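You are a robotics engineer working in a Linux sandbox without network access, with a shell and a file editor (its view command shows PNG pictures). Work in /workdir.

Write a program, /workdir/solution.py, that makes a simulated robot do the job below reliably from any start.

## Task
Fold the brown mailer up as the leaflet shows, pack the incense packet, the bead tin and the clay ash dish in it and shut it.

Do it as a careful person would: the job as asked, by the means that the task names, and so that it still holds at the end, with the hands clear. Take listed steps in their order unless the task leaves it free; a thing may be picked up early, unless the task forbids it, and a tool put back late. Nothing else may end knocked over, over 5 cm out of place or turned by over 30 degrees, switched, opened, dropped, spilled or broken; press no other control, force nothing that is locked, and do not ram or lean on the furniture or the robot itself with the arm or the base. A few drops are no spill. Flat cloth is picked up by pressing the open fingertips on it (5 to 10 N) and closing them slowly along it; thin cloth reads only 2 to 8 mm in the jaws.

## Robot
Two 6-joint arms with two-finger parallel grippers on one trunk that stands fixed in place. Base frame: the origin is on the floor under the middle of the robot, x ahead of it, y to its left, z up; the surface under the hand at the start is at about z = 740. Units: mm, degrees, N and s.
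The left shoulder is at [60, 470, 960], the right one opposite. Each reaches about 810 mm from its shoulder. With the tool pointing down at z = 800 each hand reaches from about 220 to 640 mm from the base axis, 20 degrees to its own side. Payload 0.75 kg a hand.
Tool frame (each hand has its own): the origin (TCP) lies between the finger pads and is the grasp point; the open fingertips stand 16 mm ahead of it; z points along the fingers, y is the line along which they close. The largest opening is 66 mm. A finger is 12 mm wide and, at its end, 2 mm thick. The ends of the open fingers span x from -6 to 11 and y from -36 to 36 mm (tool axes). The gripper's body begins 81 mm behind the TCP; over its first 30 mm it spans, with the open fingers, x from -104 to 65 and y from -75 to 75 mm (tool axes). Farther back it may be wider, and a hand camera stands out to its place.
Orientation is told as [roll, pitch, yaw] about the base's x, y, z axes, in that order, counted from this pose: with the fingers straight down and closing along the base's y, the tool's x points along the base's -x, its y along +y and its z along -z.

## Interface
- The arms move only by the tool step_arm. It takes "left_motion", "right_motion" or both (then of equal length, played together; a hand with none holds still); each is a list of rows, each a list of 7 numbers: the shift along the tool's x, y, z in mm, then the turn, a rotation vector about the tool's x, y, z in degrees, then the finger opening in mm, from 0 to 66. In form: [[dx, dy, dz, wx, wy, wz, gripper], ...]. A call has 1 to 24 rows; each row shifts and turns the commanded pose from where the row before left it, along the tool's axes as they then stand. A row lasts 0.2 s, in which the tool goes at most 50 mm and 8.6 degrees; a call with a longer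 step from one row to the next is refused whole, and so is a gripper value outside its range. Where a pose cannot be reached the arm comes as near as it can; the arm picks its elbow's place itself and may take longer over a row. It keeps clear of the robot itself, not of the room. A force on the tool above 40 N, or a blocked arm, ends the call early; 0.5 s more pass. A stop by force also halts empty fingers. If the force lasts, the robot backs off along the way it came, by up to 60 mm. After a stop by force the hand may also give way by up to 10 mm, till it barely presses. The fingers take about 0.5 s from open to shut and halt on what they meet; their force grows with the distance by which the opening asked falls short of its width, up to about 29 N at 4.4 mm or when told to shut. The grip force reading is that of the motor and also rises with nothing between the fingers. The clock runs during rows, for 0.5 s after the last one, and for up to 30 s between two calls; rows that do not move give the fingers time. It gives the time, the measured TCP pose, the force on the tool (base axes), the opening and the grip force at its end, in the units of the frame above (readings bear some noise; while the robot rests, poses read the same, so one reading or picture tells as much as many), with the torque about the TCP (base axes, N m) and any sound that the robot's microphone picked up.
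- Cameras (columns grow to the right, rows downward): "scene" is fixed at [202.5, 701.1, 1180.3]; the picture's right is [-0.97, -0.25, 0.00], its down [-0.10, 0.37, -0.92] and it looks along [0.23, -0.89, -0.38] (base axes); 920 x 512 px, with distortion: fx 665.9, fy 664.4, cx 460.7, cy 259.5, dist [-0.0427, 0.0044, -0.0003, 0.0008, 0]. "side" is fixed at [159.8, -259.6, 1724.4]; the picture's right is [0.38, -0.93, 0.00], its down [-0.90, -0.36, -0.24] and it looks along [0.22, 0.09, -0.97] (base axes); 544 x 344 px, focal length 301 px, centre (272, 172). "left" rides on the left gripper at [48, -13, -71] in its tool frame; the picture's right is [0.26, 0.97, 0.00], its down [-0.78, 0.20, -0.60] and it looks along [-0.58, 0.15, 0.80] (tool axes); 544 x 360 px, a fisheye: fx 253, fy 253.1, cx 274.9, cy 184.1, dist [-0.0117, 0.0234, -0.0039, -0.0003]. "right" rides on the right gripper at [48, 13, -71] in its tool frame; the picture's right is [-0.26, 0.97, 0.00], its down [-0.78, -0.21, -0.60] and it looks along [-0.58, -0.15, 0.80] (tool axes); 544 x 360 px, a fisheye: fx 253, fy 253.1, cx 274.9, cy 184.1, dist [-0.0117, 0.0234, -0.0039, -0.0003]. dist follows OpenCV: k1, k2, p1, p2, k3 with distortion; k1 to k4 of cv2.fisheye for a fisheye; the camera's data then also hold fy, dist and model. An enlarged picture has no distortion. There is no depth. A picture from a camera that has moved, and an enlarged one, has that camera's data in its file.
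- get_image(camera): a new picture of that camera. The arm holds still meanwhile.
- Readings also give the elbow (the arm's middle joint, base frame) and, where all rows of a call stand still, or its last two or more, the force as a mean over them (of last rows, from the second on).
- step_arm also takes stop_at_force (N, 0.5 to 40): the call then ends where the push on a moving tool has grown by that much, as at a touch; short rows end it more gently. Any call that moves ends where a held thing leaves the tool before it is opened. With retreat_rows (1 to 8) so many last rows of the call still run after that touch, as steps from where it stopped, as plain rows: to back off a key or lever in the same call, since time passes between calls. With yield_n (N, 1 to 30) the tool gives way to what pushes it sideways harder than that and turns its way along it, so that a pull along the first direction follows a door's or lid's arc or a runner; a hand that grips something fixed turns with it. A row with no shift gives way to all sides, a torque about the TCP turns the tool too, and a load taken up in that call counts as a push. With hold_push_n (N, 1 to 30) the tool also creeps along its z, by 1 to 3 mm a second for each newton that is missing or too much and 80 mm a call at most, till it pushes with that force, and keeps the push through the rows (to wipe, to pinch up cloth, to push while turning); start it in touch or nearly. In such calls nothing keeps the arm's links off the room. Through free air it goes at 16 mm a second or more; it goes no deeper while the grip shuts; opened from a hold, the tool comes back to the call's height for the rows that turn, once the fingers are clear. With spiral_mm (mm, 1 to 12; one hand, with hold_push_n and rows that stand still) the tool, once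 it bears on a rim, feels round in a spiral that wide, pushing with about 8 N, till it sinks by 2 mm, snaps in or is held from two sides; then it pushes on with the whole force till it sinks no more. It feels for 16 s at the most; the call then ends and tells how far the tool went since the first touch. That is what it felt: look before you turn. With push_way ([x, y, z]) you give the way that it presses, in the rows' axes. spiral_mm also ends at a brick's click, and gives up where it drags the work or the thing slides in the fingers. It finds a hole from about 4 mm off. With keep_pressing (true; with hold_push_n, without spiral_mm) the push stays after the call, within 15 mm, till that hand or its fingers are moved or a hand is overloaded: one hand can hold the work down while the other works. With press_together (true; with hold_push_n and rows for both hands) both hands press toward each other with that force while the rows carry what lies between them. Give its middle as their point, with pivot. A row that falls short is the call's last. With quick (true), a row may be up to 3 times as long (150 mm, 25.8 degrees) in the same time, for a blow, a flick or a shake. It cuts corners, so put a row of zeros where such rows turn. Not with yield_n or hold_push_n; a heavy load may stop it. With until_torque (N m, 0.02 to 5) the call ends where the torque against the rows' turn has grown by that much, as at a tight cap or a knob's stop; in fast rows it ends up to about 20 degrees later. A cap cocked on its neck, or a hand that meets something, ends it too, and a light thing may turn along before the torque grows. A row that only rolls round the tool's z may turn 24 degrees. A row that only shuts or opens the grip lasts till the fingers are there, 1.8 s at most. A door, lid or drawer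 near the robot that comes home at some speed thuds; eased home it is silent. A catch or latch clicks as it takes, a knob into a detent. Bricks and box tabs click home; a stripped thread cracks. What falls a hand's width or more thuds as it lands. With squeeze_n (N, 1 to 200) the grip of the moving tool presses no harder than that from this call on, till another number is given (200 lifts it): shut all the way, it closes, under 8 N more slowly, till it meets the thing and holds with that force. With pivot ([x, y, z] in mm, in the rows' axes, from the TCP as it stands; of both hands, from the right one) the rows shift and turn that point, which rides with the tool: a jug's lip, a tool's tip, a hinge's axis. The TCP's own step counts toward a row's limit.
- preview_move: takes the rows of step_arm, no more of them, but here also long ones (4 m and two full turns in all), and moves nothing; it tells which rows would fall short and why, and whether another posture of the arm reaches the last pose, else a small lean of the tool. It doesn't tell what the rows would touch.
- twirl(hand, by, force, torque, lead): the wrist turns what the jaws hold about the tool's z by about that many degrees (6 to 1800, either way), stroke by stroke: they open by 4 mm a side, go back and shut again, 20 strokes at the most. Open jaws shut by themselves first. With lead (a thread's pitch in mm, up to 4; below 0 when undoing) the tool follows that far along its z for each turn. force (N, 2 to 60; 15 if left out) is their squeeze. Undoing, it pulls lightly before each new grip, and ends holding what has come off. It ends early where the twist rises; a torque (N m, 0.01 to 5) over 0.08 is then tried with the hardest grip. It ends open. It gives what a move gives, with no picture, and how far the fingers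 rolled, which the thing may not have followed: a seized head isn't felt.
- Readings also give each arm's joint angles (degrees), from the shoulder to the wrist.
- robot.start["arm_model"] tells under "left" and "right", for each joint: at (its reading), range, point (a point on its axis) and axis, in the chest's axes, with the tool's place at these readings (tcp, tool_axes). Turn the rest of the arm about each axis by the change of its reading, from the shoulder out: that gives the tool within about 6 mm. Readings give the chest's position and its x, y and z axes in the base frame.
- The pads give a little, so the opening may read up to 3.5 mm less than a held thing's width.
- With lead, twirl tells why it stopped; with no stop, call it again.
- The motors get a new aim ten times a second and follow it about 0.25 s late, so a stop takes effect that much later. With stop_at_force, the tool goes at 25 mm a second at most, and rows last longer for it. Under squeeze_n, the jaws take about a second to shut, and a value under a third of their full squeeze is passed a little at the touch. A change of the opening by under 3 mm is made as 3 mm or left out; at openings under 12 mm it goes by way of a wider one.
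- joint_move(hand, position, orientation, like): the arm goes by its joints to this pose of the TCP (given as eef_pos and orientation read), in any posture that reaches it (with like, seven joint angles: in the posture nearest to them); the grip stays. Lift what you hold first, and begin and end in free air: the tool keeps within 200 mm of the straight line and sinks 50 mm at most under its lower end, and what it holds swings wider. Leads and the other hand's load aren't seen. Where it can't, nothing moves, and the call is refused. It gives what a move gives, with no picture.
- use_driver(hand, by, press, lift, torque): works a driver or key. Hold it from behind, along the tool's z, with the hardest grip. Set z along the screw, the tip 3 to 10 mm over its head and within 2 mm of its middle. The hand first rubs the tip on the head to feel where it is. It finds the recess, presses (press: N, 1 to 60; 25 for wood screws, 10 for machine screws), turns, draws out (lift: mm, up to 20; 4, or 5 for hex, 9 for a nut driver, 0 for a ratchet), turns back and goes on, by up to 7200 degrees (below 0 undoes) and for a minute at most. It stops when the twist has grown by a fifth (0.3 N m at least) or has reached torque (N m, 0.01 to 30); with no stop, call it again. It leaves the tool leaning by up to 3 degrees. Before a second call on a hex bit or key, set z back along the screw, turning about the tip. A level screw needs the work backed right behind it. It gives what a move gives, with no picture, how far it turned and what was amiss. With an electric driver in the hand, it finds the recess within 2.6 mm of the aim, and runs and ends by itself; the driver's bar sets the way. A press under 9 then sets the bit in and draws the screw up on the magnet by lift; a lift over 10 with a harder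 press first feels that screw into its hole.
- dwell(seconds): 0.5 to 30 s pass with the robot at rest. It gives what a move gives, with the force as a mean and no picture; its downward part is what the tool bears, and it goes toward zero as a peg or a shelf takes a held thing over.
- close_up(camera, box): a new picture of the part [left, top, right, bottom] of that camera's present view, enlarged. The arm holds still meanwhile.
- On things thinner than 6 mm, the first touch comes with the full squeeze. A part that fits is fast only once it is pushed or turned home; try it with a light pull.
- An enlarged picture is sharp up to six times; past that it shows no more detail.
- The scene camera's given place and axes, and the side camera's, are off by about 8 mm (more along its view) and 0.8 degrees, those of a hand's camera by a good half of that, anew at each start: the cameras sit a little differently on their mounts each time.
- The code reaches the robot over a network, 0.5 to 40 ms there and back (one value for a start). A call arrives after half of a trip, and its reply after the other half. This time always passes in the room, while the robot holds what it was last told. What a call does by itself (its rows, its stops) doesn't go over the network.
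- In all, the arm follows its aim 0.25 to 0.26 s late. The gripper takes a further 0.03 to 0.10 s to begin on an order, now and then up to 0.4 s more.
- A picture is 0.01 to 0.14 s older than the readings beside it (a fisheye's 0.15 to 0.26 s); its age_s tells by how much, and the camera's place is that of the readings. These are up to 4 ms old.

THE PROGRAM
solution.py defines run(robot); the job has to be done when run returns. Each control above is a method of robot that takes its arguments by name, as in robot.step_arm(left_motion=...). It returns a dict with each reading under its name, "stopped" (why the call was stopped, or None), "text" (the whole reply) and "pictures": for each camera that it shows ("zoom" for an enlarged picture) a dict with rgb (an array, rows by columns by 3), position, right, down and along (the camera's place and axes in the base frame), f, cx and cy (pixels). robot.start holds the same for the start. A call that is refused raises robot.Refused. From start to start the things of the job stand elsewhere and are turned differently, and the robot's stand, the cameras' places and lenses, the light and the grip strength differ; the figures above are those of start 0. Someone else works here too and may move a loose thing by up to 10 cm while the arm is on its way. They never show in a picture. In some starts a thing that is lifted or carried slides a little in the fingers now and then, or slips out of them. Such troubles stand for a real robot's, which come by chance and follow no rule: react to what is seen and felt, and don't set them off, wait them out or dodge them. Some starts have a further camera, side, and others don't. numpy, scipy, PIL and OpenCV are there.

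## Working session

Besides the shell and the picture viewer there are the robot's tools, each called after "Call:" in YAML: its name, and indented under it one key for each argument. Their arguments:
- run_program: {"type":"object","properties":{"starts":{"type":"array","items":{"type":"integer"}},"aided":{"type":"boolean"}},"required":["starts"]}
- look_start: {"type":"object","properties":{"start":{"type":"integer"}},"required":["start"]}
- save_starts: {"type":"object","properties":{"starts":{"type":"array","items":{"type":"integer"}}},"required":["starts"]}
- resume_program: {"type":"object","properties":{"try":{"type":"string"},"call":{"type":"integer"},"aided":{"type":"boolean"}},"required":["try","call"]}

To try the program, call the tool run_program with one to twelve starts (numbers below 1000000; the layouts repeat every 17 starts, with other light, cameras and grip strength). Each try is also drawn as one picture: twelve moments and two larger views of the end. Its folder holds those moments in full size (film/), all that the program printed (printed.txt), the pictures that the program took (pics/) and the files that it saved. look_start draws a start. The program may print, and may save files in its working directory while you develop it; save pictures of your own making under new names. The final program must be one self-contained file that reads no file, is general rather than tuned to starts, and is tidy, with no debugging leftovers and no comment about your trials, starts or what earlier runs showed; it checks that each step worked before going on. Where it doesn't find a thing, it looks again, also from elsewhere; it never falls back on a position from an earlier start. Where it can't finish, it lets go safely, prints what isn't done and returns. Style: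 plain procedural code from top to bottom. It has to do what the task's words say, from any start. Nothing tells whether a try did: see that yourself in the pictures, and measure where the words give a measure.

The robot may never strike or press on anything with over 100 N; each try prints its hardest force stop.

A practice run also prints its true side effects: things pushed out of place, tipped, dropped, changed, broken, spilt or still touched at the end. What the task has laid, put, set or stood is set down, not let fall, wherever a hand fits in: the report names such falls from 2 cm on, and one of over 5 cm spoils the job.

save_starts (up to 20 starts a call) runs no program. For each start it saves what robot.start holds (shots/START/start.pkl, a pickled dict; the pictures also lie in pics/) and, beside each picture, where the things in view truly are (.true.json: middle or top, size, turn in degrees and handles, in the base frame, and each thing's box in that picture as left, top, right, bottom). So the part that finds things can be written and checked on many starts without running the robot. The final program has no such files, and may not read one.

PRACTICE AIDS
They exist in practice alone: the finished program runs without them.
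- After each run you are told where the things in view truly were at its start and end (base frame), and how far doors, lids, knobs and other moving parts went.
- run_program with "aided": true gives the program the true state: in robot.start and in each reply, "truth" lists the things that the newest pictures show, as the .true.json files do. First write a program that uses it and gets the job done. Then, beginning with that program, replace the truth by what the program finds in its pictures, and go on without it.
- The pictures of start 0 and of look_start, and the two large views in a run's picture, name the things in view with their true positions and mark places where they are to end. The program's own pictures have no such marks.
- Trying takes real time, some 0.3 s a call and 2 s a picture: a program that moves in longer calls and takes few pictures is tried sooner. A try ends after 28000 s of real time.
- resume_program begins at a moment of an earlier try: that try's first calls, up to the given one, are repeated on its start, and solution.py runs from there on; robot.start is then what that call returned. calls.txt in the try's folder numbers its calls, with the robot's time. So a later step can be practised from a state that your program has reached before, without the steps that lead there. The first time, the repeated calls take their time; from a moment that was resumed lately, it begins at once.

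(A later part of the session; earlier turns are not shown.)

```bash
cd /workdir && cat work.py
```

```text
from box import *

# ---------------------------------------------------------------- working in the mailer's frame

def placed_station(job, p, R, grip, push=NO_PUSH):
    return job.origin + job.frame @ np.asarray(p, float), job.frame @ R, grip, job.frame @ np.asarray(push, float)


def box_path(job, hand, stations, step=25.0):
    return line_path(job, hand, [placed_station(job, *station) for station in stations], step)


def move(job, hand, stations, step=25.0, rest=0, **options):
    """Take the fingertips through stations of (tip, axes, opening[, push]) in the mailer's frame."""
    path = box_path(job, hand, stations, step)
    stopped = play(job, {hand: path + path[-1:] * rest}, **options)
    if stopped:
        raise Failed("the %s hand was stopped: %s" % (hand, stopped))


def approach(job, hand, p, R, grip, away):
    """Swing a hand to a place some way off a pose, then bring it there straight and exactly."""
    travel(job, hand, *placed_station(job, np.add(p, away), R, grip)[:3])
    arrive(job, hand, box_path(job, hand, [(p, R, grip)]))


def box_pose(job, hand):
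    """The aim of a hand's fingertips, in the mailer's frame."""
    p, R = aim_pose(job, hand)
    return job.frame.T @ (p - job.origin), job.frame.T @ R


def leave(job, hand, *shifts):
    """Take a hand straight away by some shifts in the mailer's frame."""
    p, R = box_pose(job, hand)
    move(job, hand, [(q, R, job.arm[hand].grip) for q in p + np.cumsum(shifts, 0)])


def tool(along, closing, camera=-Y):
    """Tool axes, of the two that point and close alike, with the hand's camera more to the given side."""
    R = axes(along, closing)
    return R if R[:, 0] @ camera > 0 else axes(along, -np.asarray(closing))


def inward(hand, tilt, swing=0.0):
    """The way the fingers point when the hand leans out to its own side, swung about the upright toward the lid."""
    return -np.array([SIDE[hand] * sin(tilt) * cos(swing), sin(tilt) * sin(swing), cos(tilt)])


def hold_down(job, hand, x, y, R, force=20, grip=0):
    """Press the fingertips on flat card, so that the mailer stays where it is."""
    p = np.array([SIDE[hand] * x, y, CARD + np.abs(R[2]) @ [5, 2, 0]])
    approach(job, hand, p + 5 * Z, R, grip, 60 * Z - 30 * R[:, 2])
    move(job, hand, [(p, R, grip), (p, R, grip, -force * Z)], step=6)


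def let_go(job, hand):
    (p, R), grip = box_pose(job, hand), job.arm[hand].grip
    move(job, hand, [(p, R, grip), (p + 8 * Z, R, grip)], step=6)
    leave(job, hand, 40 * Z - 50 * R[:, 2])


def drag(job, lie):
    """Slide the flat blank to a new lie with a hand pressed on each outer wall."""
    start, paths = job.lies[-1], {hand: [] for hand in SIDE}
    count = int(max(np.linalg.norm((lie - start)[:2]) / 10, abs(lie[2] - start[2]) / 4)) + 2
    for hand in SIDE:
        hold_down(job, hand, 125, 0, tool(inward(hand, 35), X), force=7)
    for hand in SIDE:
        (p, R), stations = box_pose(job, hand), []
        for share in np.linspace(0, 1, count):
            origin, frame = lie_frame(start + (lie - start) * share)
            stations.append([origin + frame @ p, job.frame @ R, 0])
        for a, b in zip(stations, stations[1:]):
            paths[hand].append((tip_joints(hand, *b[:2]), 0, 3.5 * unit(b[0] - a[0] + 1e-6) - 7 * Z))
    play(job, paths)
    job.lies.append(lie)
    job.origin, job.frame = lie_frame(lie)
    for hand in SIDE:
        let_go(job, hand)


def pry(job, hand, pivot, out, length, angle):
    """Tip up a flap that lies flat: one fingertip presses at its crease while the other grips its far edge."""
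    grip, pivot, press = min(66.0, length + 5), np.array([*pivot, CARD]), -26 * Z
    flat = -np.degrees((CARD - 0.5) / grip)

    def pose(angle, width):
        across = out * cos(angle) + Z * sin(angle)
        return pivot + across * width / 2, tool(out * sin(angle) - Z * cos(angle), across, -Y - 0.1 * SIDE[hand] * X)

    p, R = pose(flat, grip)
    approach(job, hand, p + 6 * Z, R, grip, 50 * Z)
    job.probe('hover')
    move(job, hand, [(p, R, grip), (p, R, grip, press)], step=5)
    job.probe('press')
    move(job, hand, [(*pose(flat, length), length - 15, press)], rest=5, squeeze_n=10)
    width = job.reply[hand + "_opening"]
    job.probe('shut')
    caught = abs(width - length) < 9 and job.reply[hand + "_grip_force"] > 4
    if not caught:
        angle = flat
    move(job, hand, [(*pose(a, width), length - 15, press) for a in np.linspace(flat, angle, 7)[1:]], step=10)
    job.probe('up')
    width = job.reply[hand + "_opening"]
    caught = caught and width > length - 10
    grip = min(66.0, width + 5)
    p, R = pose(angle, grip)
    move(job, hand, [(*pose(angle, width), grip, press), (p, R, grip, press / 3), (p + 3 * Z, R, grip)], step=10,
         rest=1, squeeze_n=200)
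    leave(job, hand, 15 * Z - 20 * R[:, 2])
    return caught


def between(keys, value):
    """The row of a table that belongs to a value of its first column, read between the rows."""
    keys = np.array(keys, float)
    return [np.interp(value, keys[:, 0], column) for column in keys.T[1:]]


def finger_at(point, R, facing, grip=66):
    """The pose in which the tip of one open finger is at a point, with its inner face turned a given way."""
    return point + grip / 2 * R[:, 1] * np.sign(R[:, 1] @ facing), R, grip


def swing(job, hand, pose, first, last, step=12):
    move(job, hand, [pose(a) for a in np.linspace(first, last, int(abs(last - first) / 6) + 2)], step=step)


def behind_back_wall(angle):
    """The left hand's pose with one open finger behind the back wall, as that stands at an angle."""
    tilt, swung, roll = between([(18, 65, 0, 12), (50, 71, 5, 45), (70, 71, 16, 66), (90, 69, 27, 84),
                                 (110, 64, 40, 104), (144, 55, 55, 123)], angle)
    facing = turn(X, roll) @ Z
    touch = np.array([-74, 54, CARD / 2]) + turn(X, angle) @ [0, 50, -CARD / 2]
    return finger_at(touch, tool(inward("left", tilt, swung), facing, -Y - Z), facing)


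def behind_front_wall(angle, lift=0.0, x=-40):
    """The left hand's pose with one open finger carrying the front wall, the base tipped up by lift."""
    lean = angle + lift
    way = np.array([0, -cos(lean), sin(lean)])
    crease = np.array([x, 54 - 108 * cos(lift), CARD / 2 + 108 * sin(lift)]) + CARD / 2 * np.cross(X, way)
    if lean < 90:
        touch = crease + 63 * way - np.interp(lean, [15, 50, 90], [12, 25, 15 + lift / 4]) * Z
    else:
        touch = crease + (48 - lift / 4) * way
    return finger_at(touch, tool(inward("left", lift / 4), Y, X), Y)


def on_back_ear(angle, grip=0):
    """The left hand's pose with the flat back ear between its fingers, as the back wall stands at an angle."""
    up = turn(X, angle) @ Y
    return np.array([-106, 54, CARD / 2]) + 32 * up, tool(X * sin(45) - up * cos(45), np.cross(X, up), -X), grip


def crease(job, hand, pose, push, seconds=8):
    """Keep a flap pressed over for a while, so that its crease takes the bend."""
    move(job, hand, [(*pose, push)], step=10)
    job.robot.dwell(seconds=seconds)


def hold_outer_wall(job, hand, lift=0):
    """Press an outer wall on the table with two fingertips, first rocking it down if it is tipped up."""
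    R, s = tool(inward(hand, 40), Y, SIDE[hand] * X), SIDE[hand]

    def pose(angle):
        return np.array([142 * s, 87 - 95 * cos(angle), CARD + 3 + 95 * sin(angle)]), R, 66

    travel(job, hand, *placed_station(job, *pose(max(lift + 15, 35)))[:3])
    swing(job, hand, pose, max(lift + 15, 35), 3)
    move(job, hand, [pose(0), (*pose(0), -24 * Z)], step=6)


def loosen_walls(job):
    """Pry up the front wall, and by it tip up the base, so that the back wall comes off the table too."""
    def pose(lift):
        return behind_front_wall(np.interp(lift, [0, 12, 70], [18, 32, 40]), lift)

    hold_outer_wall(job, "left")
    pry(job, "right", (165, 0), X, 58.4, 38)
    hold_down(job, "right", 72, 100, axes(inward("right", 35, 15), turn(Z, 200) @ X))
    let_go(job, "left")
    pry(job, "left", (-165, 0), -X, 58.4, 38)
    pry(job, "left", (-40, -58.5), -Y, 58.5, 50)
    p, R, grip = pose(0)
    approach(job, "left", p - 8 * Y, R, grip, 50 * Z)
    swing(job, "left", pose, 0, 77)
    job.robot.dwell(seconds=4)
    swing(job, "left", pose, 77, 36)
    leave(job, "left", [-30, -10, 60])
    let_go(job, "right")
    hold_outer_wall(job, "right", lift=40)


def raise_front_wall(job, angle):
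    p, R, grip = behind_front_wall(angle)
    approach(job, "left", p - 8 * Y, R, grip, 50 * Z)
    swing(job, "left", behind_front_wall, angle, 138)
    crease(job, "left", behind_front_wall(145), 25 * np.array([0, sin(20), -cos(20)]))
    job.probe("front")
    swing(job, "left", behind_front_wall, 134, 70)
    leave(job, "left", [-20, 0, 70])


def lift_back_wall(job):
    p, R, grip = on_back_ear(50, 50)
    approach(job, "left", p, R, grip, -60 * R[:, 2])
    move(job, "left", [(p, R, 0)], rest=4)
    swing(job, "left", on_back_ear, 50, 104)
    job.robot.dwell(seconds=4)
    swing(job, "left", on_back_ear, 104, 60)
    p, R, grip = on_back_ear(60, 30)
    move(job, "left", [(p, R, grip), (p, R, grip), (p - 50 * R[:, 2], R, grip)])


def raise_back_wall(job, angle):
    p, R, grip = behind_back_wall(angle - 18)
    approach(job, "left", p - 75 * X, R, grip, 20 * Z)
    move(job, "left", [(p, R, grip)], step=12)
    swing(job, "left", behind_back_wall, angle - 18, 138)
    crease(job, "left", behind_back_wall(145), 20 * np.array([0, -sin(15), -cos(15)]))
    job.probe("back")
    swing(job, "left", behind_back_wall, 134, 66)
    leave(job, "left", [-90, 10, 20])


def behind_ear(hand, wall, wall_angle, angle):
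    """A pose with one fingertip low on an ear's outer face; a push higher up would bend the wall instead."""
    name, s, end = "%s %s ear" % (hand, wall), SIDE[hand], 1 if wall == "back" else -1
    R, p = panel_poses({wall: wall_angle, name: max(angle, -10)})[name]
    short = max(-10 - angle, 0) * 0.7
    tilt, swung, grip = between({"back": [(10, 50, 22, 40), (60, 50, 10, 22), (90, 50, -2, 20), (125, 50, -12, 0)],
                                 "front": [(10, 48, -14, 40), (60, 48, -8, 22), (90, 48, -5, 20), (125, 48, 0, 0)]}[wall],
                                angle)
    along = inward(hand, tilt, swung)
    hand_axes = tool(along, np.cross(along, Z), -Z)
    off = CARD / 2 + abs(R[:, 2] @ hand_axes[:, 0]) * 5.5
    return finger_at(p + R @ [130 * s, 68 * end, -off] + short * end * Y, hand_axes, -end * Y, grip + short)


def fold_ear(job, hand, wall, wall_angle, reach=148):
    """Sweep an ear inward, well past its place."""
    s = SIDE[hand]

    def pose(angle):
        return behind_ear(hand, wall, wall_angle, angle)

    p, R, grip = pose(-46)
    approach(job, hand, p, R, grip, 50 * s * X + 20 * Z)
    swing(job, hand, pose, -46, 40)
    job.probe(wall)
    swing(job, hand, pose, 40, reach)
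    crease(job, hand, pose(reach), -1.0 * s * X)
    job.probe(wall)
    swing(job, hand, pose, reach, 125)
    leave(job, hand, 25 * s * X + 3 * Z, 55 * s * X + 25 * Z)


def hold_floor(job, hand):
    """Press the mailer's floor down with one open finger, the hand astride the side wall on its own side."""
    R = tool(inward(hand, -3), X, Y)
    p, _, grip = finger_at(np.array([SIDE[hand] * 58, -18, CARD]), R, SIDE[hand] * X)
    approach(job, hand, p + 5 * Z, R, grip, 80 * Z)
    move(job, hand, [(p, R, grip), (p, R, grip, -18 * Z)], step=6)


def on_inner_wall(hand, outer, top, inner, reach):
    """A point on the outer face of an inner wall, some way from its crease."""
    R, p = panel_poses({hand + " outer": outer, hand + " top": top, hand + " inner": inner})[hand + " inner"]
    return p + R @ [SIDE[hand] * (163.2 + reach), -14, -CARD / 2]


def raise_side(job, hand):
    """Slip a finger under the tipped-up inner wall, and by it raise the outer wall and bend its top over."""
    s, R = SIDE[hand], tool(inward(hand, 55), X, -Y)
    start = np.array([240 * s, -14, 4.5])
    approach(job, hand, *finger_at(start, R, Z), 50 * Z)
    folds = [(outer, 3) for outer in range(5, 95, 8)] + [(91, top) for top in range(12, 60, 10)]
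    stations = [finger_at(on_inner_wall(hand, outer, top, 14, 40), R, Z) for outer, top in folds]
    move(job, hand, [finger_at(start - 30 * s * X, R, Z)] + stations[:6], step=14)
    job.probe("half")
    move(job, hand, stations[6:], step=14)
    job.probe("raised")
    job.robot.dwell(seconds=3)
    move(job, hand, stations[:5:-1])
    leave(job, hand, 50 * s * X + 30 * Z)


def astride(hand, x, z, out, tilt=0, push=0):
    """A pose with one fingertip in the box at x and z and the other outside the side wall, clear of the lid."""
    s, R = SIDE[hand], turn(X, 10) @ tool(inward(hand, tilt), X, Y)
    return (*finger_at(np.array([s * x, -8, z]), R, s * X, (out - x) / cos(tilt)), -push * Z)


ROLL = [(100, 96, 150, 12), (78, 91, 128, 12), (66, 80, 112, 12), (61, 68, 104, 12), (60, 59, 96, 12, 1),
        (59, 50, 94, 10, 2), (57, 39, 93.5, 8, 2), (56, 26, 94, 4, 2), (56, 12, 94, 0, 2), (56, 4, 94, 0, 4)]


def roll_side(job, hand):
    """Sweep the inner wall over the ears with one finger, down to the floor, while the other comes down outside."""
    approach(job, hand, *astride(hand, 195, 92, 245, 12)[:3], 40 * Z)
    move(job, hand, [astride(hand, *station) for station in ROLL[:2]], step=14)
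    move(job, hand, [astride(hand, *station) for station in ROLL[2:]], step=6)
    job.probe("down")


def clamp_side(job, hand):
    """Pinch a rolled side shut at its foot, which grips the ears in it, and press the mailer on the table."""
    move(job, hand, [astride(hand, 84, 4, 94.5, 0, 4)], step=2, squeeze_n=200)
    p, R = astride(hand, 85, 4, 95)[:2]
    move(job, hand, [(p, R, 0, -4 * Z)], rest=3)
    move(job, hand, [(p, R, 0, -20 * Z)], squeeze_n=9)
    job.probe("clamped")


def seat_side(job, hand):
    """From the clamp, take the side higher up and wipe it down till its tabs click into their slots."""
    p, R = astride(hand, 85, 4, 95)[:2]
    before = job.clicks
    for squeeze in (9, 14, 22):
        move(job, hand, [(p, R, 0), (p, R, 14), (p, R, 14), (p + 13 * Z, R, 14)], step=6)
        job.probe("up")
        move(job, hand, [(p + 13 * Z, R, 0)], rest=5, squeeze_n=squeeze)
        job.probe("pinch")
        move(job, hand, [(p + 11 * Z, R, 0, -10 * Z), (p, R, 0, -20 * Z)], step=3, rest=1)
        job.probe("wiped")
        if job.clicks > before:
            return
    raise Failed("the tabs of the %s side did not click home" % hand)


def release_side(job, hand):
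    p, R = astride(hand, 85, 4, 95)[:2]
    move(job, hand, [(p, R, 0), (p, R, 30), (p, R, 30), (p - 90 * R[:, 2], R, 30)], squeeze_n=200)


def on_ear(wall, angle, grip=0):
    """The left hand's pose with a folded ear between its fingers, as the ear's wall stands at an angle."""
    name, end = "left %s ear" % wall, 1 if wall == "back" else -1
    R, p = panel_poses({wall: angle, name: 90})[name]
    return p + R @ [-130, 69 * end, 0], turn(X, (22 if wall == "back" else 8) + end * (angle - 90)) @ tool(-Z, X, Y), grip


def square_wall(job, wall):
    """Take a wall by its left ear and turn it upright, against the grip on its right ear."""
    approach(job, "left", *on_ear(wall, 79, 36), -75 * on_ear(wall, 79)[1][:, 2])
    move(job, "left", [on_ear(wall, 79)], rest=5, squeeze_n=12)
    job.probe("pinched")
    move(job, "left", [(*on_ear(wall, angle), -push * Z) for angle, push in ((80, 4), (86, 5), (92, 6), (94, 10))], step=5)
    job.probe(wall)
    p, R, grip = on_ear(wall, 91, 24)
    move(job, "left", [(p, R, 0), (p, R, grip), (p, R, grip), (p - 75 * R[:, 2], R, grip)], squeeze_n=200)


# ---------------------------------------------------------------- the lid

def lid_pose(name, **angles):
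    """The turn and shift of a panel of the lid, with the mailer folded up."""
    return panel_poses({"back": 89, **{key.replace("_", " "): angle for key, angle in angles.items()}})[name]


def from_side(hand, tilt, swung=0):
    """Tool axes for a hand that reaches in from its own side, closing level."""
    along = inward(hand, tilt, swung)
    return tool(along, np.cross(along, Z), -Z)


def over_flap(hand):
    """A pose with the standing tuck flap between the fingers, taken from above."""
    R, p = lid_pose("flap")
    return p + R @ [8 * SIDE[hand], 250, 0], tool(inward(hand, 25), Y, SIDE[hand] * X), 0


def on_flap(hand, angle, grip=0):
    """A pose with a corner of the tuck flap between the fingers."""
    s, (R, p) = SIDE[hand], lid_pose("flap", flap=angle)
    return p + R @ [58 * s, 254, 0], R @ tool([-s * cos(8), -sin(8), 0], Z, Y), grip


def round_wing(hand, angle):
    """A pose with the front finger's tip on the outer face of a wing, and the other finger behind the lid."""
    s, (R, p) = SIDE[hand], lid_pose(hand + " wing", **{hand + "_wing": angle})
    swung, grip, push = between([(0, 30, 0, 0), (30, 26, 0, 0.8), (60, 12, 44, 1.4), (90, 0, 52, 2), (105, 0, 49, 2),
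                                 (120, 0, 39, 2), (140, 0, 29, 1.6), (160, 0, 17, 1)], angle)
    return (*finger_at(p + R @ [122 * s, 174, -CARD / 2], from_side(hand, 70, swung), Y, grip),
            push * (R[:, 2] if angle < 100 else -s * X))


def round_corner(lid, flap, reach, push=0):
    """The left hand's pose with one fingertip on the tuck flap and the other, as far as it reaches, on the lid."""
    (R1, p1), (R2, p2) = lid_pose("lid", lid=lid), lid_pose("flap", lid=lid, flap=flap)
    R = turn(X, np.interp(lid, [10, 60], [0, 20])) @ tool(inward("left", 16), Y, X)
    touch, across = p2 + R2 @ [18, 222 + reach, -CARD / 2], R[:, 1] * np.sign(R[1, 1])
    grip = min(66, ((touch - p1) @ R1[:, 2] + CARD / 2 + 2) / -(across @ R1[:, 2]))
    return *finger_at(touch, R, Y, grip), push * R2[:, 2]


CLOSING = [(0, 55, 38), (6, 76, 38), (14, 98, 38), (24, 114, 36), (38, 120, 33), (52, 120, 31), (62, 117, 29), (71, 112, 27)]


def on_side_top(hand):
    return np.array([88.5 * SIDE[hand], -6, 71.5]), from_side(hand, 67), 62


def hold_side_top(job, hand):
    """Press the mailer on the table with both fingers laid on the top of a side wall, clear of the lid's way."""
    p, R, grip = on_side_top(hand)
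    approach(job, hand, p + 6 * Z, R, grip, 20 * Z - 40 * R[:, 2])
    move(job, hand, [(p, R, grip), (p, R, grip, -15 * Z)], step=6)


def insist(job, hand, times=2):
    """Lead the commands by what the hand falls short of its aim, against something that yields."""
    arm = job.arm[hand]
    for _ in range(times):
        if np.linalg.norm(aim_pose(job, hand)[0] - tip_pose(job, hand)[0]) > 2.5:
            arm.drift = arm.drift + 0.8 * np.clip(arm.aim - true_joints(job, hand), -1.5, 1.5)
            play(job, {hand: [held_row(job, hand)]})


def pinch(job, hand, pose, depth):
    """Slide the open fingers over card and shut them on it."""
    p, R, _ = pose
    approach(job, hand, p, R, 44, -depth * R[:, 2])
    move(job, hand, [(p, R, 0)], rest=4)
    if not 1 < job.reply[hand + "_opening"] < 5:
        raise Failed("the %s hand did not catch the card" % hand)


def unpinch(job, hand, depth, grip=44):
    p, R = box_pose(job, hand)
    move(job, hand, [(p, R, grip)] * 3 + [(p - depth * R[:, 2], R, grip)])


def hold_lid(job, hand):
    """Take the tuck flap from above and press the mailer on the table through its lid."""
    pinch(job, hand, over_flap(hand), 60)
    move(job, hand, [(*over_flap(hand), -16 * Z)])


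def fold_wing(job, hand):
    """Sweep a wing round and squeeze it toward the lid, well past its place."""
    def pose(angle):
        return round_wing(hand, angle)

    approach(job, hand, *pose(-22)[:3], 50 * SIDE[hand] * X + 20 * Y + 20 * Z)
    for a, b in ((-22, 30), (30, 60), (60, 90), (90, 120), (120, 156)):
        swing(job, hand, pose, a, b)
        job.probe(b)
    job.robot.dwell(seconds=8)
    job.probe("squeezed")
    swing(job, hand, pose, 156, 90)
    leave(job, hand, 60 * SIDE[hand] * X + 20 * Z)
    job.probe("left")


def fold_flap(job, hand):
    """Take the tuck flap by a corner and bend it over."""
    def pose(angle):
        return (*on_flap(hand, angle), angle / 75 * Y)

    pinch(job, hand, on_flap(hand, 0), 70)
    swing(job, hand, pose, 0, 100)
    job.robot.dwell(seconds=4)
    job.probe("flap")
    swing(job, hand, pose, 100, 56)
    unpinch(job, hand, 70, 30)


def tuck_flap(job):
    """Bring the lid down by its front corner, with the tuck flap bent in behind the front wall."""
    approach(job, "left", *round_corner(0, 35, 38)[:3], 40 * Z)
    for station in CLOSING:
        move(job, "left", [round_corner(*station)], step=7)
        insist(job, "left")
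        job.probe(station)


def on_lid(lid, along, push=0):
    """The left hand's pose with its rear fingertip on the lid and the other in front of the mailer."""
    R1, p1 = lid_pose("lid", lid=lid)
    R = turn(X, np.interp(lid, [65, 90], [20, 8])) @ tool(inward("left", 16), Y, X)
    return *finger_at(p1 + R1 @ [18, along, -CARD / 2 - 2], R, -Y), push * R1[:, 2]
```

```bash
cd /workdir && cat box.py dev.py solution.py v.sh chk.py clear.py
```

```text
from core import *

# ---------------------------------------------------------------- the mailer

def mirrored(half):
    return half + [(-x, y) for x, y in half[::-1] if x]


def mailer_panels():
    """Each panel's parent, a point on its crease, the way it lies from there, and its outline on the flat blank."""
    panels = {"base": (None, (0, 0), (0, 0), mirrored([(93.2, -54), (93.2, 54)])),
              "front": ("base", (0, -54), (0, -1), mirrored([(0, -106), (8, -109), (11, -117), (90, -117), (90, -54)])),
              "back": ("base", (0, 54), (0, 1), mirrored([(90, 54), (90, 117)])),
              "lid": ("back", (0, 117), (0, 1), mirrored([(82, 117), (82, 222)])),
              "flap": ("lid", (0, 222), (0, 1), mirrored([(77.5, 222), (77.5, 256), (75.5, 265), (71, 272),
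                                                          (64, 276.4), (55.5, 277.8)]))}
    ear = [(90, 56.2), (135.3, 56.2), (139.5, 60), (139.5, 99.4), (114.6, 113.1), (90, 115.3)]
    for hand, s in SIDE.items():
        for name, parent, x, outline in (
                ("front ear", "front", 90, [(x, -y) for x, y in ear[::-1]]), ("back ear", "back", 90, ear),
                ("outer", "base", 93.2, [(93.2, -55.3), (156.2, -55.3), (156.2, 55.3), (93.2, 55.3)]),
                ("top", hand + " outer", 156.2, [(156.2, -51.3), (163.2, -51.3), (163.2, 51.3), (156.2, 51.3)]),
                ("inner", hand + " top", 163.2, [(163.2, -51.3), (223.4, -48.4), (223.4, 48.4), (163.2, 51.3)]),
                ("wing", "lid", 82, [(82, 120), (101.6, 125.4), (109.4, 130.7), (135.9, 163.2), (135.9, 195.3),
                                     (82, 214.3)])):
            panels[hand + " " + name] = (parent, (s * x, 0), (s, 0), [(s * x, y) for x, y in outline[::s]])
    return panels


PANELS = mailer_panels()


def panel_poses(angles):
    """For each panel the turn and shift that take its mid-plane from the flat blank into the mailer's frame."""
    poses = {"base": (np.eye(3), CARD / 2 * Z)}
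    for name, (parent, point, out, _) in PANELS.items():
        if parent:
            (R, p), point, fold = poses[parent], np.r_[point, 0.0], turn([out[1], -out[0], 0], angles.get(name, 0))
            poses[name] = (R @ fold, p + R @ (point - fold @ point))
    return poses
from core import *
import core, pickle, os, glob, time
np.set_printoptions(precision=1,suppress=True,linewidth=220)
class Rob:
    def __init__(s,r,n=0): s.r=r;s.n=n;s.start=r.start;s.Refused=r.Refused;s.last=r.start;s.sounds=[]
    def __getattr__(s,k):
        f=getattr(s.r,k)
        def g(**kw):
            o=f(**kw);s.n+=1;s.last=o
            for l in o['text'].split('\n'):
                if 'sound' in l.lower() or 'click' in l or 'thud' in l or 'crack' in l: print('   [%d]'%s.n,l[:200])
            if k=='step_arm' and ('short' in o['text'] or 'reach' in o['text']): print('   [%d] SHORT'%s.n,[l[:200] for l in o['text'].split('\n') if 'short' in l or 'reach' in l])
            if o.get('stopped'): print('   [%d] STOP'%s.n,o['stopped'][:110])
            return o
        return g
def mark(job,name):
    r=job.robot;job.robot=None;v=job.views;pb=job.__dict__.pop('probe',None)
    job.views=[SimpleNamespace(**{k:x for k,x in vars(w).items() if k!='camera'}) for w in v]
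    pickle.dump((r.n,job),open('mark_%s.pkl'%name,'wb'));job.robot=r;job.views=v;job.probe=pb
    print('== mark',name,'call',r.n,'t',job.reply['time'])
def resume(robot,run,name):
    n,job=pickle.load(open(glob.glob('/workdir/runs/%s*/mark_%s.pkl'%(run,name))[0],'rb'))
    for a in job.arm.values():
        if not hasattr(a,'bias'): a.bias=a.trim[0]*.3;a.drift=np.zeros(6);a.push=NO_PUSH
    job.__dict__.setdefault('clicks',0);job.robot=Rob(robot,n);job.probe=lambda *a:None;return job
def truth_lie(r):
    m=[t for t in r['truth'] if t['name']=='brown mailer'][0]
    return np.array([*m['centre'][:2],m['yaw']],float)
def W(job,p): return job.origin+job.frame@np.array(p,float)
def show(job,h,tag=''):
    p,R=tip_pose(job,h);a,A=aim_pose(job,h);r=job.reply
    print(tag,h[0],'aim',job.frame.T@(a-job.origin),'at',job.frame.T@(p-job.origin),'rot %.1f'%np.linalg.norm(turn_vector(A.T@R)),'F',job.frame.T@r[h+'_wrist_force'],'g',r[h+'_opening'],r[h+'_grip_force'])
def angles(r,thr=.4):
    T=r.get('truth',[])
    sh=lambda n:''.join(w[0] for w in n[13:].split())
    return ' '.join('%s=%.1f'%(sh(t['name']),t['now']) for t in T if 'now' in t and 'mailer' in t['name'] and abs(t['now'])>thr)+' '+str([(t['centre'],t['yaw'],t['tilt']) for t in T if t['name']=='brown mailer'])
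def peek(job,P,rad,name,cam='scene'):
    pic=job.robot.start['pictures'].get(cam) if not hasattr(job,'fixed') else job.fixed[cam]
    P=W(job,P);c=project(pic,P);s=pic['f']*rad/((P-pic['position'])@pic['along']);H,Wd=pic['rgb'].shape[:2]
    box=[max(0,c[0]-s*Wd/H),max(0,c[1]-s),min(Wd,c[0]+s*Wd/H),min(H,c[1]+s)]
    r=job.robot.close_up(camera=cam,box=[int(b) for b in box])
    cv2.imwrite(name+'.png',r['pictures']['zoom']['rgb'][:,:,::-1]);print('  ',name,angles(r));return r
import builtins
_log=[None]
def print(*a,**k):
    if _log[0] is None: _log[0]=open('log.txt','a')
    builtins.print(*a,**k,file=_log[0],flush=True)
def MR(job,z,y): return job.frame@axes(np.array(z,float),np.array(y,float))
def go(job,h,way,step=25.,rest=0,pr=True,**k):
    path=line_path(job,h,[(W(job,p),R,g,*[job.frame@np.array(f,float) for f in F]) for p,R,g,*F in way],step)
    st=play(job,{h:path+path[-1:]*rest},**k)
    if pr: show(job,h)
    return st
def hpic(job,h,name):
    r=job.robot.get_image(camera=h);cv2.imwrite(name+'.png',r['pictures'][h]['rgb'][:,:,::-1]);print('  ',name,angles(r));return r
def hold(job,h,P,R,F=12,g=0):
    P=np.array(P,float);travel(job,h,W(job,P+[0,0,60]),R,g);go(job,h,[(P+[0,0,7],R,g)],pr=False);learn_lead(job,h);go(job,h,[(P,R,g),(P,R,g,[0,0,-F])],step=6)

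def arr(job,h,way,step=25.,pr=True):
    arrive(job,h,line_path(job,h,[(W(job,p),R,g) for p,R,g in way],step))
    if pr: print('  arrive',h,job.frame.T@(tip_pose(job,h)[0]-W(job,way[-1][0])))
_play=core.play
def play(job,paths,**k):
    st=_play(job,paths,**k)
    pickle.dump({h:(inverse(h,*job.arm[h].sent),read_joints(job,h),job.reply[h+'_wrist_force'],job.reply[h+'_wrist_torque'],job.arm[h].way.copy()) for h in SIDE},open('trace.pkl','ab'))
    return st
core.play=play
def truth_ang(job):
    return angles(job.robot.get_image(camera='scene'))
def pry(job,h,A,u,g,phi,press=14,sq=8,name=None,low=1.0):
    """A: pivot finger's place (2d), u: outward, g: opening"""
    u=np.array(u,float);w=np.cross(u,Z);A=np.array([A[0],A[1],CARD])
    d0=-np.degrees((CARD-low)/g)
    def pose(f,lift=0):
        v=u*cos(f)+Z*sin(f);zz=u*sin(f)-Z*cos(f)
        R=MR(job,zz,v);R2=MR(job,zz,-v)
        tip=A+v*g/2+Z*lift
        q1,q2=tip_joints(h,W(job,tip),R),tip_joints(h,W(job,tip),R2)
        return tip,(R if abs(q1[5])<abs(q2[5]) else R2)
    p,R=pose(d0,40);travel(job,h,W(job,p),R,g)
    p,R=pose(d0,6);arr(job,h,[(p,R,g)])
    p,R=pose(d0);go(job,h,[(p,R,g),(p,R,g,[0,0,-press])],step=5)
    if name: peek(job,p,45,name+'a')
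    go(job,h,[(p,R,g-20,[0,0,-press])],rest=5,squeeze_n=sq)
    if name: peek(job,p,45,name+'b')
    for f0,f1 in zip(np.linspace(d0,phi,3),np.linspace(d0,phi,3)[1:]):
        go(job,h,[(*pose(f),g-20,[0,0,-press]) for f in np.linspace(f0,f1,4)[1:]],step=10)
        if name: peek(job,p,45,name+'c%d'%f1)
    p1,R=pose(phi)
    go(job,h,[(p1,R,66),(p1,R,66),(p1-job.frame.T@R[:,2]*25+Z*10,R,66)],squeeze_n=200)
    if name: peek(job,p,45,name+'d')
    go(job,h,[(p+Z*110,pose(0)[1],66)],pr=False)
def preview(job,h,stations):
    p0,R0=job.arm[h].sent;rows=[]
    for tip,R,g in stations:
        p=tip-R@TIP
        rows.append([*map(float,R0.T@(p-p0)),*map(float,turn_vector(R0.T@R)),float(g)]);p0,R0=p,R
    return job.robot.preview_move(**{h+'_motion':rows})
import work
work.play=play
from work import *
def truth_show(job,tag=''):
    r=job.robot.get_image(camera='scene');print('  T',tag,angles(r));return r
def refind(job):
    for h in SIDE:
        for tilt,toward,spin,dist in (CALIBRATION_VIEWS[0],CALIBRATION_VIEWS[4]):
            R=leaning(h,tilt,toward,spin);tip=looking_at(h,job.origin+job.frame@[0,50,0]-30*SIDE[h]*Y,R,dist)
            travel(job,h,tip,R,66,rest=2);print(view_blank(job,h,1.0));calibrate(job)
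        park(job,h)
    print('lie',job.lies[-1])
def hzoom(job,h,P,rad,name):
    v=hand_view(job,h);c=project(v.camera,W(job,P));s=253*rad/np.linalg.norm(W(job,P)-v.camera['position'])
    r=job.robot.close_up(camera=h,box=[int(max(0,c[0]-s*1.5)),int(max(0,c[1]-s)),int(min(544,c[0]+s*1.5)),int(min(360,c[1]+s))])
    cv2.imwrite(name+'.png',r['pictures']['zoom']['rgb'][:,:,::-1])
def state(job,tag='',cams=('scene','side'),thr=2.5):
    T={}
    for c in cams:
        try: r=job.robot.get_image(camera=c)
        except job.robot.Refused: continue
        for t in r['truth']: T[t['name']]=t
    print('  S',tag,angles({'truth':list(T.values())},thr));return T
def true_lie(job,T=None):
    T=T or state(job,'lie');m=T['brown mailer'];job.lies.append(np.array([*m['centre'][:2],m['yaw']],float)+job.__dict__.get('off',np.array([-.5,-1.9,-.5])))
    job.origin,job.frame=lie_frame(job.lies[-1])
def ang(job,tag,h,keys,cam='side'):
    r=job.robot.get_image(camera=cam);sh=lambda n:''.join(w[0] for w in n[13:].split())
    d={sh(t['name']):t['now'] for t in r['truth'] if 'now' in t and 'mailer' in t['name']}
    p,R=tip_pose(job,h);q=job.reply
    print(tag,' '.join('%s=%.0f'%(k,d[k]) for k in keys.split() if k in d),'| at',job.frame.T@(p-job.origin),'F',job.frame.T@q[h+'_wrist_force'],'g',q[h+'_opening'],q[h+'_grip_force']);return d
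def tab(job,t,h='left',cam='scene'):
    r=job.robot.get_image(camera=cam);sh=lambda n:''.join(w[0] for w in n[13:].split())
    d={sh(t['name']):t['now'] for t in r['truth'] if 'now' in t and 'mailer' in t['name']};c=h[0]
    o,t_,i=[d.get(c+k,np.nan) for k in('ow','wt','iw')];x=93.2+63*cos(o)+7*cos(o+t_)+64*cos(o+t_+i);z=1.45+63*sin(o)+7*sin(o+t_)+64*sin(o+t_+i)
    q=job.reply;print(t,o,t_,i,'tab %.2f %.2f'%(x,z),'at',job.frame.T@(tip_pose(job,h)[0]-job.origin),'F',job.frame.T@q[h+'_wrist_force'],'g',q[h+'_opening'],q[h+'_grip_force'],[l for l in q['text'].split('\n') if not l.startswith(('left','right','chest','time'))] or '')
def short_name(n): return ''.join(w[0] for w in n[13:].split())
def full(job,tag='',spots=((0,-54,40),(0,54,40)),cams=('scene',),thr=2.5,rad=40):
    T={}
    for c in cams:
        if c not in job.fixed: continue
        for t in job.robot.get_image(camera=c)['truth']: T[t['name']]=t
    for P in spots:
        pic=job.fixed['scene'];P=W(job,P);c=project(pic,P);s=pic['f']*rad/((P-pic['position'])@pic['along'])
        for t in job.robot.close_up(camera='scene',box=[int(c[0]-s*1.8),int(c[1]-s),int(c[0]+s*1.8),int(c[1]+s)])['truth']: T[t['name']]=t
    print('  S',tag,angles({'truth':list(T.values())},thr));return T
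def fixed(job,n): job.fixed=pickle.load(open('/workdir/shots/%d/start.pkl'%n,'rb'))['pictures']
import sys; sys.path.insert(0,'/workdir')
from dev import *
def run(robot):
    job=resume(robot,'066_start4','wings');fixed(job,4)
    job.h='left'
    def pr(t):
        ang(job,t,job.h,'l tf llw rlw bw rwt','scene');print('     ',angles(job.robot.last)[-36:],'aim',box_pose(job,job.h)[0])
    job.probe=pr
    hold_side_top(job,'right');show(job,'right');true_lie(job)
    fold_flap(job,'left');mark(job,'flap')
    tuck_flap(job);peek(job,(0,0,90),150,'a1');peek(job,(0,0,60),100,'a2');mark(job,'tucked')
    for st in ((71,184,1),(78,188,2),(84,192,3),(90,195,4),(90,195,10)):
        move(job,'left',[on_lid(*st)],step=7,rest=1);pr(st)
    peek(job,(0,0,60),100,'a3');mark(job,'shut')
    job.robot.dwell(seconds=10)
    let_go(job,'right');let_go(job,'left');pr('free');park(job,'left','right');job.robot.dwell(seconds=20);pr('later');peek(job,(0,0,60),100,'a4')
#!/bin/bash
# v.sh cols height : log and montage of the newest run's a*.png
cd /workdir; d=$(ls -d runs/* | tail -1); [ -n "$3" ] && d=$(ls -d runs/$3*| tail -1)
cat $d/log.txt; tail -5 $d/printed.txt
f=$(ls -v $d/a*.png 2>/dev/null); [ -n "$f" ] && python3 mont.py a.png ${1:-3} ${2:-280} 0.8 $f
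exit 0
from clear import *
from work import *
def A(**k):
    names={''.join(w[0] for w in n.split())+('' if ' ' in n else n[1]):n for n in PANELS}
    names.update(fw='front',bw='back',lid='lid',flap='flap',li='left inner',ri='right inner')
    return {names[a]:v for a,v in k.items()}
def chk(tag,h,st,ang,other=None,lim=8):
    p,R,g=st[:3];p=np.array(p,float)
    o='' if other is None else 'gap %.0f'%gap(cKDTree(cloud(np.array(other[0],float),other[1],other[2],-SIDE[h])),cloud(p,R,g,SIDE[h]))
    print(tag,joints_for(h,p,R)[0],'c%.1f'%comfort(h,p,R),clearance(p,R,g,ang,SIDE[h],lim),o)
"""offline clearance of the hand against the mailer (mailer frame)"""
from box import *
def frustum(a,b,n=12):
    # a,b: (d,x0,x1,y0,y1)
    P=[]
    for t in np.linspace(0,1,n):
        d,x0,x1,y0,y1=np.array(a)*(1-t)+np.array(b)*t
        for u in np.linspace(0,1,max(3,int((x1-x0)/4))):
            P+=[(x0+(x1-x0)*u,y0,-d),(x0+(x1-x0)*u,y1,-d)]
        for u in np.linspace(0,1,max(2,int((y1-y0)/4))):
            P+=[(x0,y0+(y1-y0)*u,-d),(x1,y0+(y1-y0)*u,-d)]
    return np.array(P)
FING=np.r_[frustum((0,-5.5,5.5,0,2),(62,-28,28,0,31),25),frustum((62,-28,28,0,31),(91,-28,28,0,31),8)]
def hand_points(g,s=1):
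    return {'f+':FING+[0,g/2,0],'f-':FING*[1,-1,1]-[0,g/2,0],'rail':frustum((91,-22,18,-75,75),(116,-22,18,-75,75),7),
      'body':frustum((116,-35,35,-35,35),(250,-40,40,-40,40),25),'cam':frustum((86,20,63,-25+13*s,25+13*s),(115,20,63,-25+13*s,25+13*s),7),
      'dummy':frustum((106,-117,-20,-25,25),(151,-117,-20,-25,25),10)}
def poly_dist(P,poly):
    poly=np.array(poly,float);a=poly;b=np.roll(poly,-1,0);d=b-a
    w=P[:,None,:2]-a;t=np.clip((w*d).sum(2)/(d*d).sum(1),0,1);e=np.linalg.norm(w-t[...,None]*d,axis=2).min(1)
    c=((a[:,1]>P[:,None,1])!=(b[:,1]>P[:,None,1]))&(P[:,None,0]<a[:,0]+(P[:,None,1]-a[:,1])*d[:,0]/np.where(d[:,1]==0,1e-9,d[:,1]))
    ins=c.sum(1)%2==1
    return np.where(ins,-e,e)
def clearance(tip,R,g,angles,s=1,lim=8,skip=6):
    out=[];poses=panel_poses(angles)
    for part,P in hand_points(g,s).items():
        P=P[-P[:,2]>=skip];Wd=P@R.T+tip
        if Wd[:,2].min()<lim and part[0]!='f' or Wd[:,2].min()<0: out.append('%s/table %.0f'%(part,Wd[:,2].min()))
        for n,(Rp,p) in poses.items():
            L=(Wd-p)@Rp;e=poly_dist(L,PANELS[n][3]);d=np.hypot(np.maximum(e,0),np.maximum(np.abs(L[:,2])-1.45,0))
            k=d.argmin()
            if d[k]<lim and not (abs(Rp[2,2])>.999 and p[2]<2 and d[k]>1):
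                near=(np.abs(L[:,2])<3)&(e<0)
                out.append('%s/%s %.0f(d%.0f)'%(part,n,e[near].min() if near.any() else d[k],-P[k,2]))
    return out
def joints_for(h,tip,R,c=(360,30)):
    F=turn(Z,-90);q=tip_joints(h,np.array([*c,TABLE])+F@tip,F@R)
    return None if q is None else np.round(q).astype(int), comfortable(q)
from scipy.spatial import cKDTree
_cache={}
def cloud(tip,R,g,s=1,skip=0):
    k=(round(g),s,skip)
    if k not in _cache:
        P=np.concatenate(list(hand_points(g,s).values()));_cache[k]=P[-P[:,2]>=skip][::2]
    return _cache[k]@R.T+tip
def box_cloud(angles,step=4,only=None):
    out=[]
    for n,(Rp,p) in panel_poses(angles).items():
        if only and not only(n): continue
        o=np.array(PANELS[n][3],float);lo,hi=o.min(0),o.max(0)
        G=np.stack(np.meshgrid(np.linspace(lo[0],hi[0],int((hi[0]-lo[0])/step)+2),np.linspace(lo[1],hi[1],int((hi[1]-lo[1])/step)+2)),-1).reshape(-1,2)
        G=G[poly_dist(G,o)<0.1]
        out.append(np.c_[G,np.zeros(len(G))]@Rp.T+p)
    return np.concatenate(out)
def tree(*clouds):
    P=np.concatenate(clouds);P=P[np.unique(np.round(P/3),axis=0,return_index=True)[1]]
    return cKDTree(P)
def gap(T,P): return T.query(P,distance_upper_bound=80)[0].min()
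def depth_cloud(g,s):
    k=('d',round(g/2),s)
    if k not in _cache:
        H=hand_points(round(g/2)*2,s);_cache[k]=(np.concatenate(list(H.values()))[::2],np.concatenate([[n]*len(v) for n,v in H.items()])[::2])
    return _cache[k]
def margin(T,tip,R,g,s,contact=None,want=14,slope=.22,why=False):
    """smallest ratio of clearance to what is wanted; near the contact less is wanted"""
    P,N=depth_cloud(g,s);Wd=P@R.T+tip
    d=np.minimum(T.query(Wd,distance_upper_bound=40)[0]-1.4,Wd[:,2]-1.5)
    need=np.full(len(P),float(want))
    if contact is not None:
        r=np.linalg.norm(Wd-contact,axis=1);need=np.where(r<14,-1,np.minimum(want,slope*r))
    m=np.where(need>0,d/np.maximum(need,1e-3),9);k=m.argmin()
    return (m[k],str(N[k]),round(-P[k,2]),Wd[k].round()) if why else m[k]
def comfort(h,tip,R,cs=((355,20),(385,40),(350,0))):
    F=turn(Z,-90);w=9
    for c in cs:
        q=tip_joints(h,np.array([*c,TABLE])+F@tip,F@R)
        if q is None: return -1
        w=min(w,(70-q[1])/10,(q[2]-35)/15,(q[4]-10)/12,(170-abs(q[5]))/15,(140-abs(q[3]))/15)
    P=depth_cloud(66,SIDE[h])[0]@R.T+tip
    return min(w,(355+P[:,1].min()-150)/20)
def search(f,x0,sc,n=500,seed=0):
    r=np.random.default_rng(seed);x=np.array(x0,float);b=f(x)
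    for k in range(n):
        y=x+r.normal(size=len(x))*sc*(1.05-k/n)*r.choice([.3,1])
        v=f(y)
        if v>b: x,b=y,v
    return x,b
```

View /workdir/start0/pics/000_scene.png

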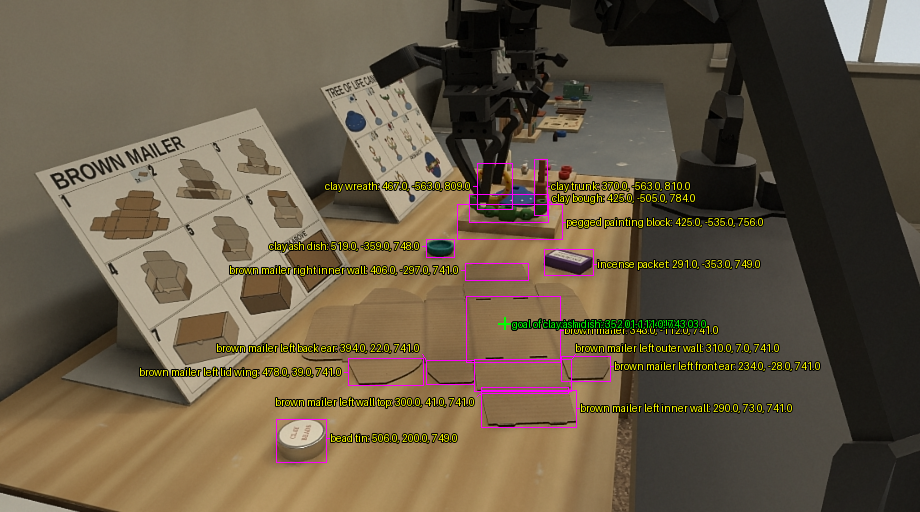

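```bash
cd /workdir && ls shots shots/4 shots/4/pics && cat shots/4/pics/*scene.true.json | head -120; ls runs | tail -20; ls runs/069_start4 runs/069_start4/film
```

```text
shots:
0
1
10
11
12
13
14
15
16
2
3
4
5
6
7
8
9

shots/4:
pics
start.pkl

shots/4/pics:
000_left.json
000_left.png
000_left.true.json
000_right.json
000_right.png
000_right.true.json
000_scene.json
000_scene.png
000_scene.true.json
000_side.json
000_side.png
000_side.true.json
{"time_s": 0.0, "things": [{"name": "brown mailer", "centre": [373.0, -67.0, 741.0], "size": [186.0, 108.0, 3.0], "yaw": -77.0, "tilt": 0, "foot_top_z": [740.0, 743.0], "box": [471, 314, 556, 359]}, {"name": "incense packet", "centre": [321.0, -357.0, 749.0], "size": [70.0, 44.0, 18.0], "yaw": 145.0, "tilt": 0, "foot_top_z": [740.0, 758.0], "box": [558, 274, 603, 295]}, {"name": "brown mailer inside", "top": [377.0, -66.0, 743.0], "size": [142.0, 81.0], "yaw": -77.0}, {"name": "bead tin", "centre": [567.0, 291.0, 749.0], "size": [50.0, 50.0, 18.0], "yaw": 32.0, "tilt": 0, "foot_top_z": [740.0, 758.0], "box": [221, 398, 271, 435]}, {"name": "clay ash dish", "centre": [567.0, -237.0, 748.0], "size": [50.0, 48.0, 17.0], "yaw": -143.0, "tilt": 0, "foot_top_z": [740.0, 757.0], "box": [415, 281, 444, 297]}, {"name": "brown mailer left outer wall", "centre": [345.0, 55.0, 741.0], "moves": "turns", "axis": [0.97, 0.23, 0.0], "pivot": [352.0, 24.0, 741.0], "now": -0.0, "shut_open": [90.0, 0.0], "box": [467, 357, 559, 379]}, {"name": "brown mailer left wall top", "centre": [337.0, 89.0, 741.0], "moves": "turns", "axis": [0.97, 0.23, 0.0], "pivot": [338.0, 85.0, 741.0], "now": 0.0, "shut_open": [90.0, 0.0], "box": [469, 375, 556, 380]}, {"name": "brown mailer left inner wall", "centre": [329.0, 122.0, 741.0], "handles": [[324.0, 145.0,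 741.0]], "moves": "turns", "axis": [0.97, 0.23, 0.0], "pivot": [336.0, 92.0, 741.0], "now": 0.0, "shut_open": [90.0, 0.0], "box": [467, 377, 556, 404]}, {"name": "brown mailer left back ear", "centre": [429.0, 63.0, 741.0], "handles": [[421.0, 80.0, 741.0]], "moves": "turns", "axis": [0.97, 0.23, 0.0], "pivot": [437.0, 41.0, 741.0], "now": 0.0, "shut_open": [90.0, 0.0], "box": [424, 354, 469, 372]}, {"name": "brown mailer left front ear", "centre": [265.0, 25.0, 741.0], "handles": [[265.0, 43.0, 741.0]], "moves": "turns", "axis": [0.97, 0.23, 0.0], "pivot": [269.0, 1.0, 741.0], "now": -0.0, "shut_open": [90.0, 0.0], "box": [557, 357, 603, 376]}, {"name": "brown mailer right front ear", "centre": [317.0, -197.0, 741.0], "handles": [[325.0, -213.0, 741.0]], "moves": "turns", "axis": [-0.97, -0.23, 0.0], "pivot": [310.0, -174.0, 741.0], "now": -0.0, "shut_open": [90.0, 0.0], "box": [551, 307, 588, 317]}, {"name": "brown mailer right wall top", "centre": [410.0, -222.0, 741.0], "moves": "turns", "axis": [-0.97, -0.23, 0.0], "pivot": [409.0, -219.0, 741.0], "now": 0.0, "shut_open": [90.0, 0.0], "box": [484, 302, 546, 304]}, {"name": "brown mailer right outer wall", "centre": [402.0, -188.0, 741.0], "moves": "turns", "axis": [-0.97, -0.23, 0.0], "pivot": [395.0, -158.0, 741.0], "now": -0.0, "shut_open": [90.0, 0.0], "box": [479, 303, 550, 317]}, {"name": "brown mailer right inner wall", "centre": [418.0, -256.0, 741.0], "handles": [[423.0, -278.0, 741.0]], "moves": "turns", "axis": [-0.97, -0.23, 0.0], "pivot": [411.0, -225.0, 741.0], "now": 0.0, "shut_open": [90.0, 0.0], "box": [484, 292, 546, 303]}, {"name": "brown mailer back wall", "centre": [457.0, -47.0, 741.0], "moves": "turns", "axis": [0.23, -0.97, 0.0], "pivot": [426.0, -54.0, 741.0], "now": -0.0, "shut_open": [90.0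, 0.0], "box": [423, 314, 480, 357]}, {"name": "brown mailer front wall", "centre": [290.0, -86.0, 741.0], "moves": "turns", "axis": [-0.23, 0.97, 0.0], "pivot": [321.0, -79.0, 741.0], "now": 0.0, "shut_open": [90.0, 0.0], "box": [549, 316, 604, 361]}]}050_start4
051_start4
052_start4
053_start4
054_start4
055_start4
056_start4
057_start4
058_start4
059_start4
060_start4
061_start4
062_start4
063_start4
064_start4
065_start4
066_start4
067_start4
068_start4
069_start4
runs/069_start4:
a1.png
a2.png
a3.png
a4.png
calls.txt
film
film.png
log.txt
mark_flap.pkl
mark_shut.pkl
mark_tucked.pkl
pics
printed.txt
solution.py
trace.pkl

runs/069_start4/film:
00_658s.png
01_690s.png
02_706s.png
03_711s.png
04_717s.png
05_719s.png
06_724s.png
07_725s.png
08_728s.png
09_730s.png
10_747s.png
11_773s.png
```

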